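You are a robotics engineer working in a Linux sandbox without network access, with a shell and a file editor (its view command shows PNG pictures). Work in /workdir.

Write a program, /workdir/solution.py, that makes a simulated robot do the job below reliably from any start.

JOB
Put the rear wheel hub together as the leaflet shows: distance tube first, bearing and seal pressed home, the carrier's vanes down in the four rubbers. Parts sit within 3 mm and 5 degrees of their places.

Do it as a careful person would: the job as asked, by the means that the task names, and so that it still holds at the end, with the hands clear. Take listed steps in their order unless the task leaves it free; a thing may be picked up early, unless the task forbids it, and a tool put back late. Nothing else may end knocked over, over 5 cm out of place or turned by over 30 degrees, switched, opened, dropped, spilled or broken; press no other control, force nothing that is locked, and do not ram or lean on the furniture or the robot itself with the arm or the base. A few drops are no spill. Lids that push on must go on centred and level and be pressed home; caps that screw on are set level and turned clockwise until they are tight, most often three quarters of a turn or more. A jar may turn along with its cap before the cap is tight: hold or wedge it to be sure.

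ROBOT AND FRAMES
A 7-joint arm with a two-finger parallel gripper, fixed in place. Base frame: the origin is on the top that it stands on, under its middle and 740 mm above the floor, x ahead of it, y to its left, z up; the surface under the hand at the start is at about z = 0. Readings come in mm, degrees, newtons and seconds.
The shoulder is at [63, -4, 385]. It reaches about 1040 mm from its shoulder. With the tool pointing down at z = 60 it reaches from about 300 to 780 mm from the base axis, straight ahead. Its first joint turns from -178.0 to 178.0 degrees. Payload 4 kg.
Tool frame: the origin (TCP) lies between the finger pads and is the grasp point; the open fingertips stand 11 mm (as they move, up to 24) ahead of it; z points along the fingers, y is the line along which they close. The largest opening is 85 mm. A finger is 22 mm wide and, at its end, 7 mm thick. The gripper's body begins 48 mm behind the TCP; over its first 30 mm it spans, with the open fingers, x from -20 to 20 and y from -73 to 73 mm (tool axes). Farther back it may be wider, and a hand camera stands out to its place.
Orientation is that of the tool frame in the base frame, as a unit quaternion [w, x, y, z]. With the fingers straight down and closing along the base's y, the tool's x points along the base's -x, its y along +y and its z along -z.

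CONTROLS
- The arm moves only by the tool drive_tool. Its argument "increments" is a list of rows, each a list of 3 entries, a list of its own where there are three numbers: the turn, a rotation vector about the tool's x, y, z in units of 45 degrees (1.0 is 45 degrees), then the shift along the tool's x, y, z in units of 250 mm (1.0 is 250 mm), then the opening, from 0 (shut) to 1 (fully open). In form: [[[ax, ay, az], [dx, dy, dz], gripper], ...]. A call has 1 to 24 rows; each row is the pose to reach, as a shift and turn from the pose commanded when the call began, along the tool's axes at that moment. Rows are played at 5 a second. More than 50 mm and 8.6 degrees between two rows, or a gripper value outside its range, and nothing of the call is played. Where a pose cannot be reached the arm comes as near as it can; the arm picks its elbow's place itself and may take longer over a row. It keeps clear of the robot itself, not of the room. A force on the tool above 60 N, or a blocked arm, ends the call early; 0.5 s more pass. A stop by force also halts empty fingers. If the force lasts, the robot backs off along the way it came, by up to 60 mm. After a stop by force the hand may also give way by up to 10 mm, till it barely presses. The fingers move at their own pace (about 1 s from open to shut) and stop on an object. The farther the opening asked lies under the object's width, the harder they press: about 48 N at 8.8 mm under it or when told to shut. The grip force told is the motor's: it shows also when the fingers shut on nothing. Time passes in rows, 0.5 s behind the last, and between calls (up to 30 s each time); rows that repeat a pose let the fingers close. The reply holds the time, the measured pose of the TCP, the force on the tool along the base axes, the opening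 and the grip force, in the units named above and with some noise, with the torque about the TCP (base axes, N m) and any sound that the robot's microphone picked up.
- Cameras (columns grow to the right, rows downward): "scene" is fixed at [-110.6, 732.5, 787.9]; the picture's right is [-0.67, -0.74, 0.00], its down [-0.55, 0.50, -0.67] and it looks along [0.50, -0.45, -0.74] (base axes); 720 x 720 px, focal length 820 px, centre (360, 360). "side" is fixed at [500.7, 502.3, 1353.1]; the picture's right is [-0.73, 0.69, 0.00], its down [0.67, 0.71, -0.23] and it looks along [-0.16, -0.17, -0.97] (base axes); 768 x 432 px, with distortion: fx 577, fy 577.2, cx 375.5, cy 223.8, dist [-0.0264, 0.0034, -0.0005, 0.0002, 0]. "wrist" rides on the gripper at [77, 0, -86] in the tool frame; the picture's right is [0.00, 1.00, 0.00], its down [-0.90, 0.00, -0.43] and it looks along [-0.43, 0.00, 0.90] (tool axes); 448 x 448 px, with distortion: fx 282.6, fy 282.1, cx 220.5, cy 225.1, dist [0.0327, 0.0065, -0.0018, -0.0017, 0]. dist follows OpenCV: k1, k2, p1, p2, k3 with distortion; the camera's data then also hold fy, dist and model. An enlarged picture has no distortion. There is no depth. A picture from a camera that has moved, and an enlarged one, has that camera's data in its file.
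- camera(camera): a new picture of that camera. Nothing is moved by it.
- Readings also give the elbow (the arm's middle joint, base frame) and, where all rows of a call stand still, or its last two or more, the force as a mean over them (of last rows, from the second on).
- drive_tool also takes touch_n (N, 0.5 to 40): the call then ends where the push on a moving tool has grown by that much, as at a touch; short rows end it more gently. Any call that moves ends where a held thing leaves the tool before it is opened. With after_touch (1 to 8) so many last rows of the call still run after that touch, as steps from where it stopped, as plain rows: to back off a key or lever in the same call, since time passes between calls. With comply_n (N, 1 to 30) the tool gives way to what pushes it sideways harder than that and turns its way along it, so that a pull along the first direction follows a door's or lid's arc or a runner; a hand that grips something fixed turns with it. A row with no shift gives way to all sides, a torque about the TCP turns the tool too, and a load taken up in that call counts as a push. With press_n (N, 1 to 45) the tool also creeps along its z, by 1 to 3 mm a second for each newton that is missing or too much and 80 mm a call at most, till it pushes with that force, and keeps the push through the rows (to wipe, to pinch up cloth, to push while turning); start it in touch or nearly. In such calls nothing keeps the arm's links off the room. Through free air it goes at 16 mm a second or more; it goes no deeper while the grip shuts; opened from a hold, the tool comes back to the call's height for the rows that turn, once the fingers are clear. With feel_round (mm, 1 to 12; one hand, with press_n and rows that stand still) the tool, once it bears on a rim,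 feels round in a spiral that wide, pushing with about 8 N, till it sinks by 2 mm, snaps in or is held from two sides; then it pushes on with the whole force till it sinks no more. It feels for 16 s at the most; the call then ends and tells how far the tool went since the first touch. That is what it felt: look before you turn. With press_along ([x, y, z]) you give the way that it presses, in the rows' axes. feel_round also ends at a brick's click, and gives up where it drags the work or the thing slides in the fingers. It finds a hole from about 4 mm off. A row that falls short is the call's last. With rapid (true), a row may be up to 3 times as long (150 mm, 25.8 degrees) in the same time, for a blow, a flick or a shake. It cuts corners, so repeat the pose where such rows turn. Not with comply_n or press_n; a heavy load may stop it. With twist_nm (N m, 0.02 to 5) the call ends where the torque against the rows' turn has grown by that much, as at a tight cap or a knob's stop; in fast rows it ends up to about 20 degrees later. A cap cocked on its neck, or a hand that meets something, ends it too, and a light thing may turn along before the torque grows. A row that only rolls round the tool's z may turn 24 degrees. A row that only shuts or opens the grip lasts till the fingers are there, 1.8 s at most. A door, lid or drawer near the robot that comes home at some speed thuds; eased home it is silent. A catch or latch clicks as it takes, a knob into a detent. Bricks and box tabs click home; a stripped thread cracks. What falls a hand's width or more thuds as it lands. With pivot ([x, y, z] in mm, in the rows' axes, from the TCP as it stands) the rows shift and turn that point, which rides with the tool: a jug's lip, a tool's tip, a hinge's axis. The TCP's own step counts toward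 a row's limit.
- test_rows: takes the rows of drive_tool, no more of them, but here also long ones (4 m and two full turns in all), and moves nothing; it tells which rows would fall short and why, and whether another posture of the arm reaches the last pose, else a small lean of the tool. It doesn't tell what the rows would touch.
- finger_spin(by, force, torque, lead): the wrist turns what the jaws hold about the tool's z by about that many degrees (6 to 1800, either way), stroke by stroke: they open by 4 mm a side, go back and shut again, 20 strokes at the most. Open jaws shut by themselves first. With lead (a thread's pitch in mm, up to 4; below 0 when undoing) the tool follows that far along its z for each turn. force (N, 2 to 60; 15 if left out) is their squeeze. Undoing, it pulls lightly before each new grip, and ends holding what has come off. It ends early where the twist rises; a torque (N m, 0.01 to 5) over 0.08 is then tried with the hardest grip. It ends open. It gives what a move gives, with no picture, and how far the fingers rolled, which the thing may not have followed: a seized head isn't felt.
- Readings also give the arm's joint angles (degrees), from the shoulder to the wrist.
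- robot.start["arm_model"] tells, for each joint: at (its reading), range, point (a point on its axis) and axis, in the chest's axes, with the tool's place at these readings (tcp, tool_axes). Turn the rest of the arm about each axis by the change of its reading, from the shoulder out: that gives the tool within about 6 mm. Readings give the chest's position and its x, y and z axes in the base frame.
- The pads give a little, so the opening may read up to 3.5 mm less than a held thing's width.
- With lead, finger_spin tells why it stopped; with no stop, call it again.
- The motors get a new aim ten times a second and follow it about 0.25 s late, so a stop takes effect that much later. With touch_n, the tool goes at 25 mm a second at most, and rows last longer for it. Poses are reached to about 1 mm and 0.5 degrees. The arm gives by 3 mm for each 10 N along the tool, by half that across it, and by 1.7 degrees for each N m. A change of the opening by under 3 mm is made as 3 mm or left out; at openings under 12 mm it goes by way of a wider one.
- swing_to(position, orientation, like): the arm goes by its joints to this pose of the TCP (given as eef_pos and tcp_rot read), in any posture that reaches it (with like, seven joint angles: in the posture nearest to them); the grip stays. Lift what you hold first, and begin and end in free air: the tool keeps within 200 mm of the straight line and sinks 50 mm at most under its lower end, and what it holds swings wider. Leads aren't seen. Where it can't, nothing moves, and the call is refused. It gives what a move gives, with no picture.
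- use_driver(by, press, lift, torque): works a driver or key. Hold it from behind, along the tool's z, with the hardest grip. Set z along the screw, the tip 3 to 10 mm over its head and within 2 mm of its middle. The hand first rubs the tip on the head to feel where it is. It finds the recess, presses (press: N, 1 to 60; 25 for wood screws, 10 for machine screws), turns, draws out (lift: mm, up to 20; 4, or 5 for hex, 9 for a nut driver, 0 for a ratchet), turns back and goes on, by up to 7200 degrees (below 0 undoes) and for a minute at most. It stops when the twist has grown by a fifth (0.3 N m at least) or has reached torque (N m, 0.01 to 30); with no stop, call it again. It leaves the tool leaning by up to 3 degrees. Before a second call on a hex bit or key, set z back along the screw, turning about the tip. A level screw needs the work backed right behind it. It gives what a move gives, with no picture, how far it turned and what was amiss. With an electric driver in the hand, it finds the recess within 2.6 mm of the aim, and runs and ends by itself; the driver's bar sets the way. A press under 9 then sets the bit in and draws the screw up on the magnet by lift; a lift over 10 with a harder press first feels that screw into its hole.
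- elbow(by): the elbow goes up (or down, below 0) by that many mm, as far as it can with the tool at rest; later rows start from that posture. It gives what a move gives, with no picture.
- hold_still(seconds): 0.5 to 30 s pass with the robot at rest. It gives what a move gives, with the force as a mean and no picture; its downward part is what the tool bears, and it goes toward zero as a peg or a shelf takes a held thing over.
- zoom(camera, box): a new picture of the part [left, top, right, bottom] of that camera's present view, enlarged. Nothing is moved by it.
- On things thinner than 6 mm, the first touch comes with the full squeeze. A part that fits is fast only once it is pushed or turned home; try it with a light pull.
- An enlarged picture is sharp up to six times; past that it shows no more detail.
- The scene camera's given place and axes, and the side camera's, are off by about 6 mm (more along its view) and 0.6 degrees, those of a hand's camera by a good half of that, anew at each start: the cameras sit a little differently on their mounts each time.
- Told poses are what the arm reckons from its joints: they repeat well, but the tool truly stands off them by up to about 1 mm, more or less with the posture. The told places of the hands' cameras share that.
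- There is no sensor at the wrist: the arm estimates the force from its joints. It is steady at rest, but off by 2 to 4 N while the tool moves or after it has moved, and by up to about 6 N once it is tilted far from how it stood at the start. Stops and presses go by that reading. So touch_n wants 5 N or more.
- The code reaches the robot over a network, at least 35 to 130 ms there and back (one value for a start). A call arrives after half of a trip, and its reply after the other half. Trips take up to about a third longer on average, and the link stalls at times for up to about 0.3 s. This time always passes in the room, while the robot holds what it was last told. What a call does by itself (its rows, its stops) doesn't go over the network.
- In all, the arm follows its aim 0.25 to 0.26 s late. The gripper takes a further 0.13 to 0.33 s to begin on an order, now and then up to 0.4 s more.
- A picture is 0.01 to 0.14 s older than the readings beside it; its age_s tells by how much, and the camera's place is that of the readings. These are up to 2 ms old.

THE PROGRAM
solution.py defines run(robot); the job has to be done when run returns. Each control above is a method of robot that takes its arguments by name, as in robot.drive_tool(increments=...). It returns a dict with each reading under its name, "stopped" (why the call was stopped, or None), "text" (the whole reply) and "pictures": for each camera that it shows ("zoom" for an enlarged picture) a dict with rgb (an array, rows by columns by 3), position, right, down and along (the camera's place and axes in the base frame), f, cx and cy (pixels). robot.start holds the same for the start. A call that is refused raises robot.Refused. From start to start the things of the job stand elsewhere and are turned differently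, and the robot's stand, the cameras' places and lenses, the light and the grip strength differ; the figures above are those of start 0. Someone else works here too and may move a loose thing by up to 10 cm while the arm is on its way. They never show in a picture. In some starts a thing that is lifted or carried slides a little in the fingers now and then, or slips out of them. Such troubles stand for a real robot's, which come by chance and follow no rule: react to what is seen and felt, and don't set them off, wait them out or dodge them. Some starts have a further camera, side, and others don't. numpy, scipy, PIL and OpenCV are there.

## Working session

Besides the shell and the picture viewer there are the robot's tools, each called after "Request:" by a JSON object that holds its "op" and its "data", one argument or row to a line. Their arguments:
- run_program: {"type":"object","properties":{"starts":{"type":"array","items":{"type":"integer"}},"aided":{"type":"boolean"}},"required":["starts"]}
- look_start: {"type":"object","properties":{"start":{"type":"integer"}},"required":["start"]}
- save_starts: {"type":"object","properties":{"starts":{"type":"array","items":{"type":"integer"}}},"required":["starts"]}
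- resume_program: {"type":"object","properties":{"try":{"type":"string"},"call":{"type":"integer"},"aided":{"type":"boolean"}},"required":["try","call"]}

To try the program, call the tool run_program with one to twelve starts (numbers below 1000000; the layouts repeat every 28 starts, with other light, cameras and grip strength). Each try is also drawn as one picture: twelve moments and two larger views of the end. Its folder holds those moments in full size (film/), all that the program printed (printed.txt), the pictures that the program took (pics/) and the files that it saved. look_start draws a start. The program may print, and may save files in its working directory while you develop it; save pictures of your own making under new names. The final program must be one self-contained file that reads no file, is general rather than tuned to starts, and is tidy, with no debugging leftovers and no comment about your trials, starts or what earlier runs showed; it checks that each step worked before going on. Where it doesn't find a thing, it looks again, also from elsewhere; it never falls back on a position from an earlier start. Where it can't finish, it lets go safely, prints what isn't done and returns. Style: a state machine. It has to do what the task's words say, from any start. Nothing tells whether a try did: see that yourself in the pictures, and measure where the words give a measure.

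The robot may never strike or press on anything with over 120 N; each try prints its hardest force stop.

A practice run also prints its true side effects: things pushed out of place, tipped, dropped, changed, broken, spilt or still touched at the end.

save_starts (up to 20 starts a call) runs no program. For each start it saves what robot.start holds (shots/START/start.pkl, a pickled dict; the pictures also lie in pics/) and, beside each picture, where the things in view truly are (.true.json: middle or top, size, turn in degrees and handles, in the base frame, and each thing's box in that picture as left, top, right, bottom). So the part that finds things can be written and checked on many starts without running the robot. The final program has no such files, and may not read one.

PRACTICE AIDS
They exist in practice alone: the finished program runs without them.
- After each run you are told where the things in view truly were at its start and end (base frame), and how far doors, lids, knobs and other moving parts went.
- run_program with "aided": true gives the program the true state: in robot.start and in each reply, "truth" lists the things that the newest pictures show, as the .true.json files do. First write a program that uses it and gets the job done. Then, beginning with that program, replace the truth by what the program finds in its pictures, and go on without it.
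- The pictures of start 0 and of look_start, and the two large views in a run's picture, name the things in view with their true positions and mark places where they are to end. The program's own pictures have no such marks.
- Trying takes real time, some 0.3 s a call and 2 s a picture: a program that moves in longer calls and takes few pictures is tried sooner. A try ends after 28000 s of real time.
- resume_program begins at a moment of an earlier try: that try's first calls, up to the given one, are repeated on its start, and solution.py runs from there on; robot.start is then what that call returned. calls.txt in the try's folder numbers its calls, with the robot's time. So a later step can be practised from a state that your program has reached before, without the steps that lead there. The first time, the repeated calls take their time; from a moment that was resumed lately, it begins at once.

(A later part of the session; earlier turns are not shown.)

```bash
cd /workdir && cat src/a4_view.py src/a5_fit.py src/a6_find.py
```

```text
# ---------------------------------------------------------------- pictures

def blurred(image, sigma):
    return cv2.GaussianBlur(image, (0, 0), sigma)


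def sample(image, pixels, blend=cv2.INTER_LINEAR):
    """The image's values at an array of pixel positions with two leading axes."""
    pixels = np.clip(pixels, -99, 9999).astype(np.float32)
    return cv2.remap(image, pixels[..., 0], pixels[..., 1], blend)


def slopes(logs, sigma):
    """Steps in brightness and in warmth, along the columns and along the rows."""
    smooth = blurred(np.dstack([logs.mean(axis=2), logs[..., 2] - logs[..., 0]]), sigma)
    return [2.5 * sigma * np.gradient(smooth, axis=axis) for axis in (1, 0)]


def edge_field(logs, sigma):
    """Per pixel the doubled direction of its edge, of length 0 (none) to 1 (clear)."""
    across, down = slopes(logs, sigma)
    xx, yy, xy = ((a * b).sum(axis=2) for a, b in ((across, across), (down, down), (across, down)))
    return np.dstack([xx - yy, 2 * xy]) / (xx + yy + 0.13 ** 2)[..., None]


class View:
    """A picture without distortion, and where it was taken from."""

    def __init__(self, picture, eye, tool=None):
        self.rgb, self.eye, self.tool = picture["rgb"], eye, tool
        self.focal = picture["f"]
        self.centre = np.array([picture["cx"], picture["cy"]]) - 0.5
        self.logs = np.log(self.rgb.astype(np.float32) + 6)
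        self.clear = np.zeros(self.rgb.shape[:2], np.float32)
        self.clear[3:-3, 3:-3] = 1

    def pixels_of(self, local):
        return self.centre + self.focal * local[..., :2] / np.maximum(local[..., 2:], 1)

    def project(self, points):
        return self.pixels_of(apply(inverse(self.eye), points))

    def point_at(self, pixel, height):
        ray = self.eye[:3, :3] @ np.append((pixel - self.centre) / self.focal, 1)
        return self.eye[:3, 3] + ray * (height - self.eye[2, 3]) / ray[2]

    def scale_at(self, point):
        """Pixels per mm at a point."""
        return self.focal / max(apply(inverse(self.eye), point)[2], 1)

    def hide(self, points):
        """Marks what a convex body covers as not to be looked at."""
        pixels = np.clip(self.project(points), -2e4, 2e4).astype(np.int32)
        cv2.fillConvexPoly(self.clear, cv2.convexHull(pixels), 0)

    def hide_part(self, part, pose):
        for body in bodies_of(part):
            self.hide(apply(pose, body))

    def sees(self, points):
        return sample(self.clear, self.project(points).reshape(1, -1, 2))[0] > 0.9


class Eyes:
    """Takes views with the scene camera and with the wrist camera."""

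    def __init__(self, robot, arm):
        self.robot, self.arm = robot, arm
        self.whole = {name: robot.camera(camera=name)["pictures"][name]
                      for name in ("scene", "wrist")}
        self.told_mount = inverse(arm.pose) @ self.told_eye(self.whole["wrist"])
        self.mount = self.told_mount
        self.scene_shift = np.zeros(3)

    @staticmethod
    def told_eye(picture):
        axes = np.array([picture[key] for key in ("right", "down", "along")], float)
        return pose_of(picture["position"], Rotation.from_matrix(axes.T).as_matrix())

    def zoom(self, camera, eye, point, size):
        """A picture of so many mm round a point. With no size, the point is given in
        shares of the whole picture, and the picture covers a good quarter of that."""
        whole = View(self.whole[camera], eye)
        limit = np.array(whole.rgb.shape[1::-1])
        half, middle = limit.min() / 2 - 0.01, limit / 2
        if size is not None:
            half = np.clip(whole.scale_at(point) * size / 2, half / 6, half)
            middle = whole.project(point)
        elif point is not None:
            half, middle = 0.58 * half, limit * point
        middle = np.clip(middle, half, limit - half)
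        box = [*(middle - half).tolist(), *(middle + half).tolist()]
        return self.robot.zoom(camera=camera, box=box)["pictures"]["zoom"]

    def scene(self, point=None, size=None):
        picture = self.zoom("scene", self.told_eye(self.whole["scene"]), point, size)
        view = View(picture, shifted(self.told_eye(picture), self.scene_shift))
        view.hide(apply(self.arm.pose, hand_points(self.arm.width)))
        return view

    def wrist(self, point=None, size=None):
        picture = self.zoom("wrist", self.arm.pose @ self.mount, point, size)
        # The camera's axes are told with more digits than the tool's quaternion.
        tool = pose_of(self.arm.pose[:3, 3],
                       (self.told_eye(picture) @ inverse(self.told_mount))[:3, :3])
        view = View(picture, tool @ self.mount, tool)
        for box in finger_boxes(self.arm.width):
            view.hide(apply(tool, box_corners(*box)))
        return view


# ---------------------------------------------------------------- fitting outlines to pictures

def nudged(pose, axes, six):
    """The pose after a shift and a turn about its origin, both given in some axes."""
    return pose_of(pose[:3, 3] + axes @ six[:3], rotation_of(axes @ six[3:]) @ pose[:3, :3])


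def search(view, outline, pose, spans, step, axes=np.eye(3)):
    """Tries a grid of nudges (spans: three shifts, three turns); gives the best pose and its score.

    The score is the share of the outline that lies along clear edges of the picture.
    """
    lever = np.linalg.norm(outline[:, 0], axis=1).mean()
    steps = [step] * 3 + [np.degrees(step / lever)] * 3
    grid = box_corners(*(np.arange(-round(span / size), round(span / size) + 1) * size
                         for span, size in zip(spans, steps)))
    field = edge_field(view.logs, max(0.6 * step * view.scale_at(pose[:3, 3]), 0.8))
    field *= view.clear[..., None]
    to_eye = inverse(view.eye)
    rotations = to_eye[:3, :3] @ rotation_of(grid[:, 3:] @ axes.T) @ pose[:3, :3]
    origins = apply(to_eye, pose[:3, 3] + grid[:, :3] @ axes.T)
    local = outline.reshape(-1, 3).astype(np.float32) @ rotations.transpose(0, 2, 1).astype(
        np.float32) + origins[:, None].astype(np.float32)
    pixels = view.pixels_of(local)
    across, down = np.moveaxis(pixels[:, 1::2] - pixels[:, ::2], -1, 0)
    found = sample(field, pixels[:, ::2])
    agreement = (found[..., 0] * (down ** 2 - across ** 2) - found[..., 1] * 2 * across * down) / (
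        across ** 2 + down ** 2 + 1e-12)
    best = agreement.sum(axis=1).argmax()
    pose = nudged(pose, axes, grid[best])
    seen = max(view.sees(apply(pose, outline[:, 0])).sum(), 0.3 * len(outline))
    return pose, agreement[best].sum() / seen


def match(view, outline, pose):
    """Finds the picture's edges right beside an outline: points, pixels and normals per mm."""
    scale = view.scale_at(pose[:3, 3])
    pixels, beside = np.moveaxis(view.project(apply(pose, outline)), 1, 0)
    normals = (beside - pixels) @ [[0, 1], [-1, 0]]
    normals /= np.linalg.norm(normals, axis=1, keepdims=True) + 1e-9
    offsets = np.linspace(-1, 1, 25) * max(0.5 * scale, 1.3)
    probes = pixels[:, None] + normals[:, None] * offsets[:, None]
    across, down = (sample(slope, probes, cv2.INTER_CUBIC)
                    for slope in slopes(view.logs, max(0.13 * scale, 0.7)))
    strength = np.linalg.norm(across * normals[:, None, :1] + down * normals[:, None, 1:], axis=2)
    peak = strength.argmax(axis=1)
    good = ((peak > 0) & (peak < len(offsets) - 1) & (strength.max(axis=1) > 0.07)
            & (sample(view.clear, probes).min(axis=1) > 0.9))
    return outline[good, 0], (pixels + normals * offsets[peak, None])[good], normals[good] / scale


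def solve(views, matches, to_eyes, spreads):
    """Robust least squares for the numbers that lay matched points on their edges.

    to_eyes(numbers) gives the part's pose in each camera; spreads tell how far each
    number is expected to be from zero (0: it is fixed).
    """
    def misses(numbers):
        return np.concatenate([
            ((view.pixels_of(apply(to_eye, points)) - pixels) * normals).sum(axis=1)
            for view, (points, pixels, normals), to_eye in zip(views, matches, to_eyes(numbers))])

    spreads = np.array(spreads, float)
    basis = np.diag(spreads)[spreads > 0]
    values = np.zeros(len(basis))
    for noise in (3, 1, 0.4, 0.2, 0.12, 0.12):
        miss = misses(values @ basis)
        slope = np.stack([misses(values @ basis + 1e-3 * row) - miss for row in basis], 1) / 1e-3
        trust = 25 * len(views) / max(len(miss), 25) / (0.12 ** 2 * (1 + (miss / noise) ** 2))
        values -= np.linalg.solve(slope.T @ (trust[:, None] * slope) + np.eye(len(basis)),
                                  slope.T @ (trust * miss) + values)
    return values @ basis


def refine(view, outline, pose, spreads, axes=np.eye(3)):
    """Polishes a pose that is already within half a millimetre; gives it and its score."""
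    to_eye, start = inverse(view.eye), pose
    for _ in range(2):
        six = solve([view], [match(view, outline, pose)],
                    lambda six: [to_eye @ nudged(start, axes, six)], spreads)
        pose = nudged(start, axes, six)
    return search(view, outline, pose, [0] * 6, 0.25)


def fit_standing(view, part, pose, slack):
    """The pose and score of a part that rests level within slack mm of a guess."""
    turns = part is RUBBER or lean_of(pose) > 45
    step = max(slack / 7, 0.3)
    pose, _ = search(view, outline_of(part, view, pose), pose,
                     [slack, slack, 0, 0, 0, turns * min(3 * slack, 18)], step)
    while step > 0.3:
        slack, step = 1.6 * step, max(step / 3, 0.3)
        pose, _ = search(view, outline_of(part, view, pose), pose,
                         [slack, slack, 0, 0, 0, turns * 2.5 * slack], step)
    return refine(view, outline_of(part, view, pose), pose, [2, 2, 0, 0, 0, turns * 3])


def fit_turn(view, marks, pose):
    """The turn about its axis of a part with marks at every quarter turn, and its score."""
    pose, _ = search(view, marks, pose, [0, 0, 0, 0, 0, 46], 0.9)
    return search(view, marks, pose, [0, 0, 0, 0, 0, 1.5], 0.15)


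def fit_held(view, part, pose):
    """The pose and score of a held part, which may have slid or swivelled between the pads."""
    def outline_at(pose):
        outline = outline_of(part, view, pose)
        if part is RUBBER:
            return outline * [RUBBER_SQUASH, 1, 1]
        return np.concatenate([outline, NUTS if part is CARRIER else flank_of(part, view, pose)])

    axes, turn = view.tool[:3, :3], 2 * (part in (RUBBER, CARRIER))
    steady, _ = search(view, outline_at(pose), pose, [0.8, 0.8, 0, 0, 0, turn], 0.4, axes)
    steady, steady_score = refine(view, outline_at(steady), steady, [2, 2, 0, 0, 0, turn], axes)
    slid, _ = search(view, outline_at(pose), pose, [9, 0, 9, 0, 25, 0], 1.1, axes)
    slid, _ = search(view, outline_at(slid), slid, [2, 0.8, 2.8, 0, 4, 0], 0.4, axes)
    slid, slid_score = refine(view, outline_at(slid), slid, [2, 2, 2, 0.5, 3, turn], axes)
    return (slid, slid_score) if slid_score > steady_score + 0.12 else (steady, steady_score)


def fit_hub_freely(view, hub):
    """The hub's pose and score in a view whose camera is not yet calibrated."""
    outline, axes = rings_of(HUB), view.eye[:3, :3]
    hub, _ = search(view, outline[:len(outline) // 2:2], hub, [10, 10, 12, 0, 0, 0], 1.5, axes)
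    hub, _ = search(view, outline, hub, [1.5, 1.5, 4, 0, 0, 0], 0.4, axes)
    return refine(view, outline, hub, [2, 2, 4, 0.3, 0.3, 0], axes)


def calibrate(views, hubs, told_mount):
    """The wrist camera's true mount, from the hub's pose as fitted in each view."""
    matches = [match(view, rings_of(HUB), hub) for view, hub in zip(views, hubs)]
    middle = np.median([hub[:3, 3] for hub in hubs], axis=0) * [1, 1, 0] + [0, 0, HUB.height]

    def to_eyes(numbers):
        return [inverse(view.tool @ told_mount @ twist(numbers[:6]))
                @ pose_of(middle + numbers[6:], hub[:3, :3]) for view, hub in zip(views, hubs)]

    numbers = solve(views, matches, to_eyes, [5, 5, 8, 0.5, 0.5, 0.4, 10, 10, 0.02])
    return told_mount @ twist(numbers[:6]), middle + numbers[6:]


# ---------------------------------------------------------------- finding things on the bench

def level_grid(middle, half, grain, height):
    """Points of a level rectangle; columns go along x and rows along y."""
    x, y = np.meshgrid(*(at + np.arange(-side, side + grain / 2, grain)
                         for at, side in zip(middle, np.broadcast_to(half, 2))))
    return np.dstack([x, y, np.full_like(x, height)])


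def tints(logs):
    """Green over red and blue over green, as logarithms."""
    return np.diff(blurred(logs, 0.9), axis=2)


def wood_tint(view):
    """The bench's tint in this camera, from the middle of a view of the working area."""
    points = level_grid(view.point_at(np.array(view.clear.shape) / 2, 0), 200, 4, 0)
    found = sample(tints(view.logs), view.project(points)).reshape(-1, 2)[view.sees(points)]
    warmth = found.sum(axis=1)
    return np.median(found[np.abs(warmth - np.percentile(warmth, 35)) < 0.1], axis=0)


def colours(view, wood):
    """Masks of the parts' colours and of the bare bench."""
    green, blue = np.moveaxis(tints(view.logs) - wood, -1, 0)
    light = blurred(view.logs.mean(axis=2), 0.9)
    masks = {"grey": green + blue > 0.33,
             "red": (green < -0.2) & (blue - green > 0.27),
             "gold": (blue < -0.33) & (green > -0.3)}
    plain = ~(masks["grey"] | masks["red"] | masks["gold"])
    dark = np.percentile(light[plain] if plain.any() else light, 75) - light
    masks["black"] = (dark > 0.3) & (dark + 1.5 * (green + blue) > 0.8)
    masks["wood"] = plain & ~masks["black"]
    return {name: (mask * view.clear).astype(np.float32) for name, mask in masks.items()}


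def spot_round(view, masks, part, middle, half):
    """Likely places of a round part, as (score, pose), by its rings and its colour."""
    grain = 2.0 if part.radius > 30 else 0.8
    points = level_grid(middle, half, 20, part.height).reshape(-1, 3)
    points = points[view.sees(points)]
    if len(points) < 4:
        return []
    middle = (points.max(axis=0) + points.min(axis=0)) / 2
    points = level_grid(middle, np.ptp(points[:, :2], axis=0) / 2 + 30, grain, part.height)
    pixels = view.project(points)
    soft = max(0.45 * grain * view.scale_at(middle), 0.4)
    field = edge_field(sample(blurred(view.logs, soft), pixels), 0.8)
    field *= sample(view.clear, pixels)[..., None]
    offsets = level_grid([0, 0], grain * round((part.radius + 18) / grain), grain, 0)
    radius, angle = np.linalg.norm(offsets, axis=2), np.arctan2(offsets[..., 1], offsets[..., 0])

    def mean_over(image, weights, turn=1.0):
        return cv2.filter2D(image, -1, (turn * weights / weights.sum()).astype(np.float32),
                            borderType=cv2.BORDER_CONSTANT)

    def share(colour, inner, outer):
        return mean_over(sample(masks[colour], pixels), (radius >= inner) & (radius <= outer))

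    rings = sum(np.exp(-((radius - ring) / (0.7 * grain)) ** 2) / ring
                for ring, z in part.rings if z == 0)
    score = (mean_over(field[..., 0], rings, np.cos(2 * angle))
             + mean_over(field[..., 1], rings, np.sin(2 * angle))).clip(0)
    score *= share(part.colour, *part.face)
    score *= (share("wood", part.radius + 6, part.radius + 18) / 0.45).clip(0.3, 1)
    peaks = (score == cv2.dilate(score, np.ones((15, 15)))) & (score > 0.15)
    return [(score[at], upright(points[at])) for at in zip(*np.nonzero(peaks))]


def silhouette_of(view, bodies, pose):
    mask = np.zeros(view.clear.shape, np.uint8)
    for hull in hulls_of(view, bodies, pose):
        cv2.fillConvexPoly(mask, np.round(hull * 16).astype(np.int32), 1, shift=4)
    return mask


def blobs_of(view, masks, colour):
    """The patches of a colour that have bare bench round a good part of them."""
    scale = view.scale_at(view.point_at(np.array(view.clear.shape) / 2, 0))
    speck, gap, border = (np.ones((2 * int(reach * scale) + 1,) * 2) for reach in (1.2, 2.6, 8))
    mask = (masks[colour] > (masks["black"] if colour == "grey" else 0)).astype(np.uint8)
    if colour in ("black", "grey"):
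        mask = cv2.morphologyEx(mask, cv2.MORPH_OPEN, speck)
    mask = cv2.morphologyEx(mask, cv2.MORPH_CLOSE, gap)
    for contour in cv2.findContours(mask, cv2.RETR_EXTERNAL, cv2.CHAIN_APPROX_SIMPLE)[0]:
        if 100 < cv2.contourArea(contour) / scale ** 2 < 9000:
            blob = cv2.drawContours(np.zeros_like(mask), [contour], 0, 1, cv2.FILLED)
            if masks["wood"][cv2.dilate(blob, border) > blob].mean() > 0.25:
                yield blob


def spot_blobs(view, masks, part, tip):
    """Likely poses of a part that is tipped so far, as (score, pose), by colour and shape."""
    def middle(blob):
        sums = cv2.moments(blob)
        return view.point_at(np.array([sums["m10"], sums["m01"]]) / sums["m00"], 12)

    found, area = [], cv2.countNonZero
    bodies = [TUBE_SHEEN] if part is TUBE else bodies_of(part)
    for blob in blobs_of(view, masks, part.colour):
        place, trials = middle(blob), []
        for yaw in range(0, 360, 10):
            pose = upright([0, 0, 0], yaw) @ twist([0, 0, 0, 0, tip, 0])
            pose = shifted(pose, to_rest(part, pose, place))
            drawn = silhouette_of(view, bodies, pose)
            if 0.55 * area(drawn) < area(blob) < 1.7 * area(drawn):
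                pose = shifted(pose, place - middle(drawn))
                drawn = silhouette_of(view, bodies, pose)
                trials.append(((2.5 * area(drawn & blob) / area(drawn | blob) - 1.5), pose))
        found += sorted(trials, key=lambda trial: trial[0])[-1:]
    return found


def turned_over(part, pose):
    return pose @ twist([0, 0, -part.height, 180, 0, 0])


def with_bridge_placed(view, pose):
    """A rubber's pose or that of its twin turned over, from a view along its slot.

    Where the bridge is not, the warm colour of the bench shows through.
    """
    poses = pose, turned_over(RUBBER, pose)
    own, other = (silhouette_of(view, RUBBER_BODIES, each) for each in poses)
    bridges = [view.logs[cv2.erode(mask, np.ones((5, 5))) * view.clear > 0]
               for mask in (own & (1 - other), other & (1 - own))]
    if min(map(len, bridges)) < 6 * view.scale_at(pose[:3, 3]) ** 2:
        return None
    return poses[np.argmin([np.median(logs[:, 0] - logs[:, 2]) for logs in bridges])]


def spot(view, wood, parts, middle, half, fallen=()):
    """Likely poses of these parts round a point, as (score, part, pose).

    What a clear find covers is ruled out for the parts after it. The kinds
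    in fallen are also looked for in the ways that they can lie.
    """
    masks, found = colours(view, wood), []
    free = view.clear.copy()

    def is_open(part, pose):
        point = middle_of(part, pose) if lean_of(pose) > 45 else pose[:3, 3]
        return (np.abs(point - middle)[:2].max() < half
                and sample(free, view.project(point[None, None]))[0, 0] > 0.5)

    for part in parts:
        places = (spot_blobs(view, masks, part, 0) if part is RUBBER
                  else spot_round(view, masks, part, middle, half))
        # A rubber that lies upside down has the shape of a standing one.
        found += [(score, part, pose) for tip in part.tips * (part in fallen)
                  if (part, tip) != (RUBBER, 180)
                  for score, pose in spot_blobs(view, masks, part, tip) if is_open(part, pose)]
        for score, pose in sorted(places, key=lambda place: -place[0]):
            if is_open(part, pose):
                found.append((score, part, pose))
                if score > 0.4:
                    free[silhouette_of(view, bodies_of(part), pose) > 0] = 0
    return found
```

```bash
cd /workdir && cat src/a7_plan.py src/a8_bench.py
```

```text
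# ---------------------------------------------------------------- planning

PLATE = ((-90.0, 124.0), (-130.0, 219.0), (65.0, 108.0))    # the robot's base plate
POLE, POLE_RADIUS = np.array([-45.0, 170.0]), 25.0          # which stands on it
CAMERA_SLANT = 25.5     # between the wrist camera's view and the fingers
STRAY = 210.0           # this far from where parts stand, the hand is still clear of the walls
PITCHES = (0, 5, -5, 10, -10, 16, -16, 22, -22, 28, -28, 35, -35, 42, -42)
TIPPING_PITCHES = (-53, 37)     # a quarter turn apart, with the camera clear of the bench


class FreeSpace:
    """The room round a point that is seen to be free: all that lies before bare bench.

    Higher up, only the white and grey of leaflets and walls count as taken.
    """

    GRAIN, LAYER, LAYERS = 3.0, 10.0, 28

    def __init__(self, views, wood, middle, half, hub_shape, hub_top, without=None):
        self.points = level_grid(middle, half, self.GRAIN, 0)
        self.hub_bodies = [apply(hub_top, body) for body in bodies_of(hub_shape)]
        masks = []
        for view in views:
            seen = colours(view, wood)
            masks.append(np.dstack([seen["wood"], view.clear - seen["grey"]]))
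            if without:
                size = int(7 * view.scale_at(without[1][:3, 3])) | 1
                own = silhouette_of(view, bodies_of(without[0]), without[1])
                masks[-1][cv2.dilate(own, np.ones((size, size))) > 0] = 1
        free = self.solid_gaps(self.points) < 6
        gaps = []
        for z in self.LAYER * np.arange(self.LAYERS):
            for view, mask in zip(views, masks):
                free |= sample(mask, view.project(self.points + [0, 0, z]))[..., int(z > 65)] > 0.5
            taken = cv2.morphologyEx((~free).astype(np.uint8), cv2.MORPH_OPEN, np.ones((2, 2)))
            inside, outside = (cv2.distanceTransform(side, cv2.DIST_L2, 3)
                               for side in (taken, 1 - taken))
            gaps.append(np.minimum(outside - inside, 100) * self.GRAIN)
        self.gaps = np.array(gaps + [np.full(free.shape, 100 * self.GRAIN)])

    def solid_gaps(self, points):
        """Each point's distance from the things of known shape: the plate, its pole and the hub."""
        low, high = np.array(PLATE).T
        gaps = [np.maximum((low - points)[..., :2].max(axis=-1), (points - high).max(axis=-1)),
                np.linalg.norm(points[..., :2] - POLE, axis=-1) - POLE_RADIUS]
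        for body in self.hub_bodies:
            level = np.linalg.norm(points[..., :2] - body[:, :2].mean(axis=0), axis=-1)
            gaps.append(np.maximum(level - np.ptp(body[:, 0]) / 2, points[..., 2] - body[:, 2].max()))
        return np.min(gaps, axis=0)

    def seen_gaps(self, points):
        """Each point's level distance from whatever else may be there; below 0 it is inside."""
        cells = np.round((points - self.points[0, 0]) / [self.GRAIN, self.GRAIN, self.LAYER]
                         - [0, 0, 0.5]).astype(int)
        column, row, layer = np.moveaxis(cells.clip(0, np.array(self.gaps.shape[::-1]) - 1), -1, 0)
        return self.gaps[layer, row, column]

    def crowding(self, points):
        """The cost of putting the hand's points there. High up the map errs on the safe side."""
        gaps, low = self.seen_gaps(points), points[:, 2] < 65
        solid_gap = self.solid_gaps(points).min()
        if solid_gap < 0:
            return np.inf
        sure_gap = min(gaps[low].min(initial=99), solid_gap)
        return (max(11 - sure_gap, 0) / 4) ** 2 + max(12 - gaps[~low].min(initial=99), 0) / 7


@dataclass(frozen=True)
class Grasp:
    yaw: float
    width: float            # the opening expected on the part
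    opening: float          # on the way in and out
    shut: float = 0.0       # the opening asked to hold it
    aside: float = 0.0      # from the part's middle to the TCP, along the closing direction
    direct: bool = False    # whether the part can go into the hub in this grip
    pitch: float = 0.0
    tipping: float = 0.0    # the change of pitch before the part is set down again

    def tool(self, part, pose):
        """The tool's pose on a resting part."""
        rotation, slope = pointing_down(self.yaw, self.pitch), np.sin(np.radians(abs(self.pitch)))
        middle = middle_of(part, pose)
        # A pitched finger goes off centre, to keep its lower corner above the bench.
        if not stands(pose):
            across, depth = np.clip(13 - (middle[2] - 2.5) / max(slope, 0.01), 0, 8), middle[2] + 4
        elif part is RUBBER:
            across, depth = 0, part.depth + FINGER_HALF_WIDTH * slope
        else:
            across, depth = min(abs(self.pitch) / 4, 5), part.depth
        height = max(2 * middle[2] - depth, 2.5 + (FINGER_HALF_WIDTH - across) * slope)
        offset = [-across * np.sign(self.pitch), self.aside, -fingertip(self.width)]
        return pose_of([*middle[:2], height] + rotation @ offset, rotation)

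    def tipped(self, pose):
        """The part's pose after the tipping, but for a shift."""
        axis = unit(self.yaw + 90.0)
        return pose_of(pose[:3, 3], rotation_of(self.tipping * axis) @ pose[:3, :3])


def grips_of(part, pose):
    """The ways that plumb fingers can close on a resting part, and whether each can tip it."""
    lying = lean_of(pose) > 45
    if part is RUBBER:
        yaw = heading(pose[:, 1]) + 90
        wide = Grasp(0, RUBBER_LENGTH, WIDEST, RUBBER_LENGTH - 8)
    else:
        yaw = heading(pose[:, 2 if lying else 0])
        # Squashed from outside, the seal can be moved but not put in.
        wide = (Grasp(0, 21, 46, 21) if part is SEAL
                else Grasp(0, part.width, part.width + 13, direct=True))
    for turn in range(0, 360, 180 if lying or part is RUBBER else 15):
        yield replace(wide, yaw=yaw + turn), True
        if lying:
            yield Grasp(yaw + turn + 90, part.height, part.height + 14), False
        elif part is RUBBER:
            aside = RUBBER_WAIST * np.sign(unit(yaw + turn) @ pose[:3, 0])
            yield Grasp(yaw + turn + 90, part.width, 37, aside=aside, direct=True), False
        elif part is SEAL and stands(pose):
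            for aside in (-12.5, 12.5):
                yield Grasp(yaw + turn, part.width, 18, aside=aside, direct=True), False


def grasps_of(part, pose):
    """All the ways to take a resting part."""
    for grip, tips in grips_of(part, pose):
        for pitch in PITCHES:
            direct = grip.direct and stands(pose) and abs(pitch) <= part.most_pitch
            if direct or not (part is SEAL and grip.aside):
                yield replace(grip, pitch=pitch, direct=direct)
        for first, last in (TIPPING_PITCHES, TIPPING_PITCHES[::-1]) if tips else ():
            grasp = replace(grip, pitch=first, tipping=last - first, direct=False)
            if tips_needed(part, grasp.tipped(pose)) < tips_needed(part, pose):
                yield grasp


def effort(arm, space, tool, opening, most):
    """The cost of a pose of the hand by its reach and its room; only reckoned up to a limit."""
    cost = arm.strain(tool, raised(tool, 30))
    if cost < most and np.isinf(arm.strain(arm.within_reach(raised(tool, SAFE_HEIGHT - tool[2, 3])))):
        return np.inf
    return cost + (cost < most and space.crowding(apply(tool, hand_points(opening))))


def choose_grasp(arm, space, part, pose, further_cost):
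    """The cheapest grasp, or None if none is within reach."""
    best, least = None, np.inf
    for grasp in grasps_of(part, pose):
        tool = grasp.tool(part, pose)
        cost = (abs(grasp.pitch) / 9 + 3 * (not grasp.direct)
                + 12 * tips_needed(part, grasp.tipped(pose)))
        if cost < least:
            cost += effort(arm, space, tool, grasp.opening, least - cost)
        if cost < least:
            cost += further_cost(grasp, inverse(tool) @ pose)
        if cost < least:
            best, least = grasp, cost
    return best


def choose_parking(arm, space, part, grasp, held, places):
    """The pose in which a held part is easiest to set down and to take anew, or None."""
    best, least = None, np.inf
    for (place, room), yaw in itertools.product(places, range(0, 360, 20)):
        tool = pose_of([0, 0, 0], pointing_down(yaw, grasp.pitch + grasp.tipping))
        tool = shifted(tool, to_rest(part, tool @ held, place))
        pose, cost = tool @ held, max(55 - room, 0) / 12
        if cost < least:
            cost += effort(arm, space, tool, grasp.opening, least - cost)
        if cost < least and tips_needed(part, pose):
            cost += min(effort(arm, space, again.tool(part, pose), again.opening, least - cost)
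                        for again in grasps_of(part, pose) if again.tipping)
        elif cost < least:
            cost += 2 * arm.strain(pose_of([*place[:2], 20], pointing_down(heading(place))))
        if cost < least:
            fingers = apply(tool, finger_corners(grasp.width))[:, 2].min()
            best, least = raised(pose, max(1.5 - fingers, 0)), cost
    return best


def choose_placing(arm, places, held):
    """Of the poses that a held part may be put in, the easiest, as (strain, key)."""
    tools = {key: place @ inverse(held) for key, place in places.items()}
    return min((arm.strain(tool, raised(tool, 40)), key) for key, tool in tools.items())


def outside(point, places):
    """How far a point lies outside the convex hull of some places."""
    hull = cv2.convexHull(np.array(places, np.float32)[:, :2].copy())
    return -cv2.pointPolygonTest(hull, point[:2].tolist(), True)


def viewpoint(arm, target, slant, safe_places, yaws=None):
    """A pose from which the wrist camera sees a point at about this slant from above."""
    best, least = None, np.inf
    if yaws is None:
        spins = (0, 35, -35, 70, -70) + (100, -100) * (slant == 0)
        yaws = heading(target - SHOULDER) + np.array(spins)
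    for yaw, pitch, off in itertools.product(yaws, range(-40, 41, 5), (-10, 0, 8)):
        angle = CAMERA_SLANT + pitch + off
        rotation = pointing_down(yaw, pitch)
        camera = rotation @ [77, 0, -86]
        back = (SAFE_HEIGHT + camera[2] - target[2]) * np.tan(np.radians(angle))
        place = target + unit(yaw) * back - camera
        tool = pose_of([*place[:2], SAFE_HEIGHT], rotation)
        cost = ((abs(angle) - slant) / 8) ** 2 + (pitch / 30) ** 2 + (off / 15) ** 2
        if cost < least:
            stray = max(outside(point, safe_places) for point in (place, wrist_of(tool) + SHOULDER))
            cost += arm.strain(tool) + (max(stray - 150, 0) / 15) ** 2 if stray < STRAY else np.inf
        if cost < least:
            best, least = tool, cost
    if best is None:
        raise Setback("a place is out of sight")
    return best


# ---------------------------------------------------------------- keeping track of the bench

SPOTTING_ORDER = (CARRIER, RUBBER, SEAL, COLLAR, BEARING, TUBE)
WORKING_RADIUS = 600.0      # the job's parts lie this near to the hub
QUARTERS = ((0, 0), (0, 1), (1, 0), (1, 1))
# Spin, TCP height, pitch and the hub's x and y in the tool frame.
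CALIBRATION_VIEWS = ((0, 200, 0, 0, 0), (0, 125, 0, 0, 0), (90, 125, 0, 0, 0), (90, 190, 0, 45, 50),
                     (-90, 190, 0, 45, -50), (-90, 125, 0, 0, 0), (0, 150, -22, 0, 0))


class Bench:
    """What is known of the hub and of the loose parts, and the looks that find it out."""

    def __init__(self, arm, eyes):
        self.arm, self.eyes = arm, eyes
        self.shape = HUB
        self.hub = upright([*arm.pose[:2, 3], HUB.height])  # its x points into a pocket
        self.wood = {}
        self.leads = []         # likely places of loose parts, as (score, part, pose)
        self.trodden = [self.hub[:2, 3]]    # places where the bench is known to be
        self.fallen = {}        # kinds of part that may have fallen over, and near where
        self.views = []

    @property
    def top(self):
        """The hub's pose at the height of its present top."""
        return raised(self.hub, self.shape.height - HUB.height)

    def look_from(self, target, slant, size, yaws=None):
        self.arm.travel(viewpoint(self.arm, target[:3, 3], slant, self.trodden, yaws))
        return self.eyes.wrist(target[:3, 3], size)

    def stations(self):
        """Places to look from: the hub, then a ring round it."""
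        outwards = heading(self.hub[:3, 3] - SHOULDER)
        ring = [shifted(self.hub, 270 * unit(outwards + turn)) for turn in range(30, 390, 60)]
        return [self.hub] + [place for place in ring if apart(place, pose_of(SHOULDER)) > 200
                             and abs(heading(place[:3, 3] - SHOULDER)) < LEFTMOST]

    # The hub

    def find_hub(self, shapes):
        """Spots the hub in either camera and confirms it from close by."""
        for station in [None] + self.stations():
            views = [] if station is None else [self.look_from(station, 15, 700)]
            for view in [self.eyes.scene()] + views:
                found = spot(view, wood_tint(view), shapes, self.hub[:3, 3], 800)
                for _, self.shape, lead in [find for find in found if find[0] > 0.3][:2]:
                    if self.confirm_hub(lead):
                        return
        raise Setback("the hub is nowhere to be seen")

    def confirm_hub(self, lead):
        self.trodden.append(lead[:2, 3])
        view = self.look_from(lead, 20, 420)
        wood = wood_tint(view)
        for score, _, top in spot(view, wood, [self.shape], lead[:3, 3], 140)[:1]:
            if score > 0.3:
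                self.hub = pose_of([*top[:2, 3], HUB.height], self.hub[:3, :3])
                self.wood.setdefault("wrist", wood)
                return True
        return False

    def calibrate_cameras(self):
        """Finds the wrist camera's true mount from views of the hub, then the scene camera's shift."""
        views, hubs = [], []
        outwards = heading(self.hub[:3, 3] - SHOULDER)
        for spin, height, pitch, x, y in CALIBRATION_VIEWS:
            rotation = pointing_down(outwards + spin, pitch)
            tool = pose_of([*self.hub[:2, 3], height] - rotation @ [x, y, 0], rotation)
            if self.arm.strain(tool) < 10:
                self.arm.travel(tool, 125 if views else SAFE_HEIGHT)
                views.append(self.eyes.wrist(self.hub[:3, 3], 150))
                hub, score = fit_hub_freely(views[-1], self.hub)
                if score < 0.4:
                    raise Setback("the hub is not where it was")
                hubs.append(hub)
        mount, middle = calibrate(views, hubs, self.eyes.told_mount)
        self.hub = upright(middle)
        for view in views:
            view.eye = view.tool @ mount
        if len(views) < 4 or max(apart(fit_standing(view, HUB, self.hub, 3)[0], self.hub)
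                                 for view in views) > 0.9:
            raise Setback("the views of the hub do not agree")
        self.eyes.mount = mount

    def refit_hub(self, view, slack):
        """Updates the hub's pose from a close view; tells whether the hub is in it."""
        top, score = fit_standing(view, self.shape, self.top, slack)
        if score < 0.36:
            return False
        if self.shape is HUB:
            turned, score = fit_turn(view, RIBS, top)
            if score > 0.4:
                top = turned
        self.hub = raised(top, HUB.height - self.shape.height)
        return True

    def view_hub(self, shapes):
        """A view straight down on the hub, wherever it stands and whichever shape it has now."""
        for _ in range(2):
            view = self.look_from(self.top, 0, 190)
            for self.shape in shapes:
                if self.refit_hub(view, 8):
                    return view
            self.find_hub(shapes)
        raise Setback("the hub cannot be made out")

    def seats(self, part):
        """The poses that a part may have in the finished hub."""
        turns = range(0, 360, 90 if part in (RUBBER, CARRIER) else 15)
        offset = pose_of([POCKET_RADIUS * (part is RUBBER), 0, part.home - HUB.height])
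        return [self.hub @ upright([0, 0, 0], turn) @ offset for turn in turns]

    def filled_pockets(self, view):
        """Which pockets look dark from above, beside the hub's rim."""
        def light(pose, points):
            return np.median(sample(view.logs.mean(axis=2), view.project(apply(pose, points))[None]))

        rim = light(self.hub, ring_outline(59.5, 0)[:, 0])
        lobe = ring_outline(6, 0, (1, 17))[:, 0]
        return {index for index, seat in enumerate(self.seats(RUBBER))
                if max(light(seat, lobe), light(seat, lobe * [1, -1, 1])) < rim - 0.8}

    def shows_in_hub(self, view, part):
        """Whether a round part shows on the hub's axis, at about its height."""
        seat = self.seats(part)[0]
        pose, score = fit_standing(view, part, seat, 2)
        return score > (0.56 if part is CARRIER else 0.68) and apart(pose, seat) < 2.5

    # The loose parts

    def note(self, view, camera, middle, half):
        """Adds what a view shows to the leads, and returns those finds, best first."""
        clear = view.clear.copy()
        view.hide_part(self.shape, self.top)
        view.hide(box_corners(*PLATE))
        found = spot(view, self.wood[camera], SPOTTING_ORDER, middle[:3, 3], half, self.fallen)
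        view.clear = clear
        found = [find for find in found if find[0] > 0.24
                 and HUB.radius < apart(find[2], self.hub) < WORKING_RADIUS]
        self.trodden += [pose[:2, 3] for score, _, pose in found if score > 0.62 and stands(pose)
                         and outside(pose[:, 3], self.trodden) > 1]
        found = [find for find in found if outside(find[2][:, 3], self.trodden) < STRAY + 50]
        self.leads += found
        return sorted(found, key=lambda find: -find[0])

    def survey(self, station):
        """Looks over the bench with both cameras."""
        self.note(self.look_from(station, 15, 700), "wrist", station, 400)
        view = self.eyes.scene()
        wood = self.wood.setdefault("scene", wood_tint(view))
        for score, _, top in spot(view, wood, [self.shape], self.hub[:3, 3], 50)[:1]:
            self.eyes.scene_shift += (score > 0.35) * (self.top - top)[:3, 3]
        for quarter in QUARTERS:
            self.note(self.eyes.scene(quarter), "scene", self.hub, WORKING_RADIUS)
            if station is not self.hub:
                self.note(self.eyes.wrist(quarter), "wrist", station, 400)

    def forget(self, place, part=None):
        self.leads = [lead for lead in self.leads
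                      if apart(lead[2], place) > 30 or part not in (None, lead[1])]

    def fit(self, view, part, guess, slack):
        """Fits a part by its edges, or a fallen round one by its patch of colour."""
        if part is RUBBER or stands(guess):
            return fit_standing(view, part, guess, slack)
        tip = 90 if lean_of(guess) > 45 else 180
        fits = [(pose, score) for score, pose in spot_blobs(
                    view, colours(view, self.wood["wrist"]), part, tip)
                if np.linalg.norm(middle_of(part, pose) - middle_of(part, guess)) < slack + 3]
        return max(fits, key=lambda fit: fit[1], default=(guess, 0))

    def measure(self, part, guess, slack):
        """A resting part's exact pose as seen from where the hand is, and its score."""
        view = self.eyes.wrist(middle_of(part, guess), max(2 * part.radius, part.height) + 50)
        pose, score = self.fit(view, part, guess, slack)
        if part is CARRIER:
            pose, nuts = fit_turn(view, NUTS, pose)
            score = min(score + 0.15, nuts + 0.1)
        return pose, score

    def confirm(self, part, lead):
        """The exact pose of the part at a lead, or None if it is not there."""
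        self.views = [self.look_from(lead, CAMERA_SLANT, 340)]
        guesses = [pose for _, kind, pose in self.note(self.views[0], "wrist", lead, 165)
                   if kind is part and np.linalg.norm(
                       middle_of(part, pose) - middle_of(part, lead)) < 35]
        fits = sorted((self.measure(part, guess, 6) for guess in guesses[:4]),
                      key=lambda fit: -fit[1])
        for pose, score in fits:
            if score > 0.55 and stands(pose) and not (part is RUBBER and part in self.fallen):
                return pose
        fits = [(pose, score) for pose, score in fits if score > 0.3]
        return self.confirm_fallen(part, lead, fits) if fits and part in self.fallen else None

    def confirm_fallen(self, part, lead, fits):
        """Decides by a second view how a part lies: for a rubber along its slot, else from above."""
        middle = pose_of(middle_of(part, fits[0][0]))
        along_slot = heading(fits[0][0][:, 1]) + np.array([-90, 90])
        view = (self.look_from(middle, CAMERA_SLANT, 120, along_slot) if part is RUBBER
                else self.look_from(middle, 0, 120))
        refits = [(*self.fit(view, part, pose, 4), score) for pose, score in fits]
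        pose, *scores = max(refits, key=lambda refit: sum(refit[1:]))
        if np.mean(scores) < (0.55 if part is RUBBER else 0.4):
            return None
        if part is RUBBER:
            return with_bridge_placed(view, pose)
        # On its edge a round part looks alike from both sides; the lead tells how it was set down.
        reversed_ = lean_of(pose) > 45 and pose[:3, 2] @ lead[:3, 2] < 0
        return turned_over(part, pose) if reversed_ else pose

    def find(self, part):
        """Follows the leads to a part, surveying the bench when they run out; gives its pose or None."""
        dismissed = []
        for station in [None, *self.fallen.get(part, ()), *self.stations()]:
            if station is not None:
                self.survey(station)
            for _ in range(4):
                leads = [(score - apart(pose, self.hub) / 3000, pose)
                         for score, kind, pose in self.leads
                         if kind is part and all(apart(pose, other) > 30 for other in dismissed)]
                if not leads:
                    break
                _, lead = max(leads, key=lambda lead: lead[0])
                dismissed.append(lead)
                self.forget(lead, part)
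                pose = self.confirm(part, lead)
                if pose is not None:
                    self.trodden += [pose[:2, 3]] * int(stands(pose))
                    return pose
        self.fallen.setdefault(part, [])
        return None

    def room_round(self, part, pose):
        """The free room round a part that has just been found; a fallen one needs more."""
        if stands(pose):
            self.views.append(self.look_from(pose, 0, 380))
        else:
            along = 90 * unit(next(grips_of(part, pose))[0].yaw)
            self.views += [self.look_from(shifted(pose, side * along), 0, 700) for side in (-1, 1)]
        return FreeSpace(self.views, self.wood["wrist"], pose[:3, 3], 180 if stands(pose) else 290,
                         self.shape, self.top, without=(part, pose))

    def room_to_park(self, part, pose):
        """The free room round the hub, and the places in it for a part, as (point, room)."""
        between = shifted(self.hub, 150 * unit(heading((pose - self.hub)[:, 3])))
        views = self.views + [self.look_from(target, 0, 700) for target in (between, self.hub)]
        space = FreeSpace(views, self.wood["wrist"], self.hub[:3, 3], 450, self.shape, self.top,
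                          without=(part, pose))
        points = level_grid(self.hub[:3, 3], 300, 25, 0).reshape(-1, 3)
        points = points[[outside(point, self.trodden) < 10 for point in points]]
        room = np.minimum(space.seen_gaps(points), space.solid_gaps(points) - 15) - part.radius
        return space, [(points[index], room[index])
                       for index in np.argsort(-room) if room[index] > 10]
```

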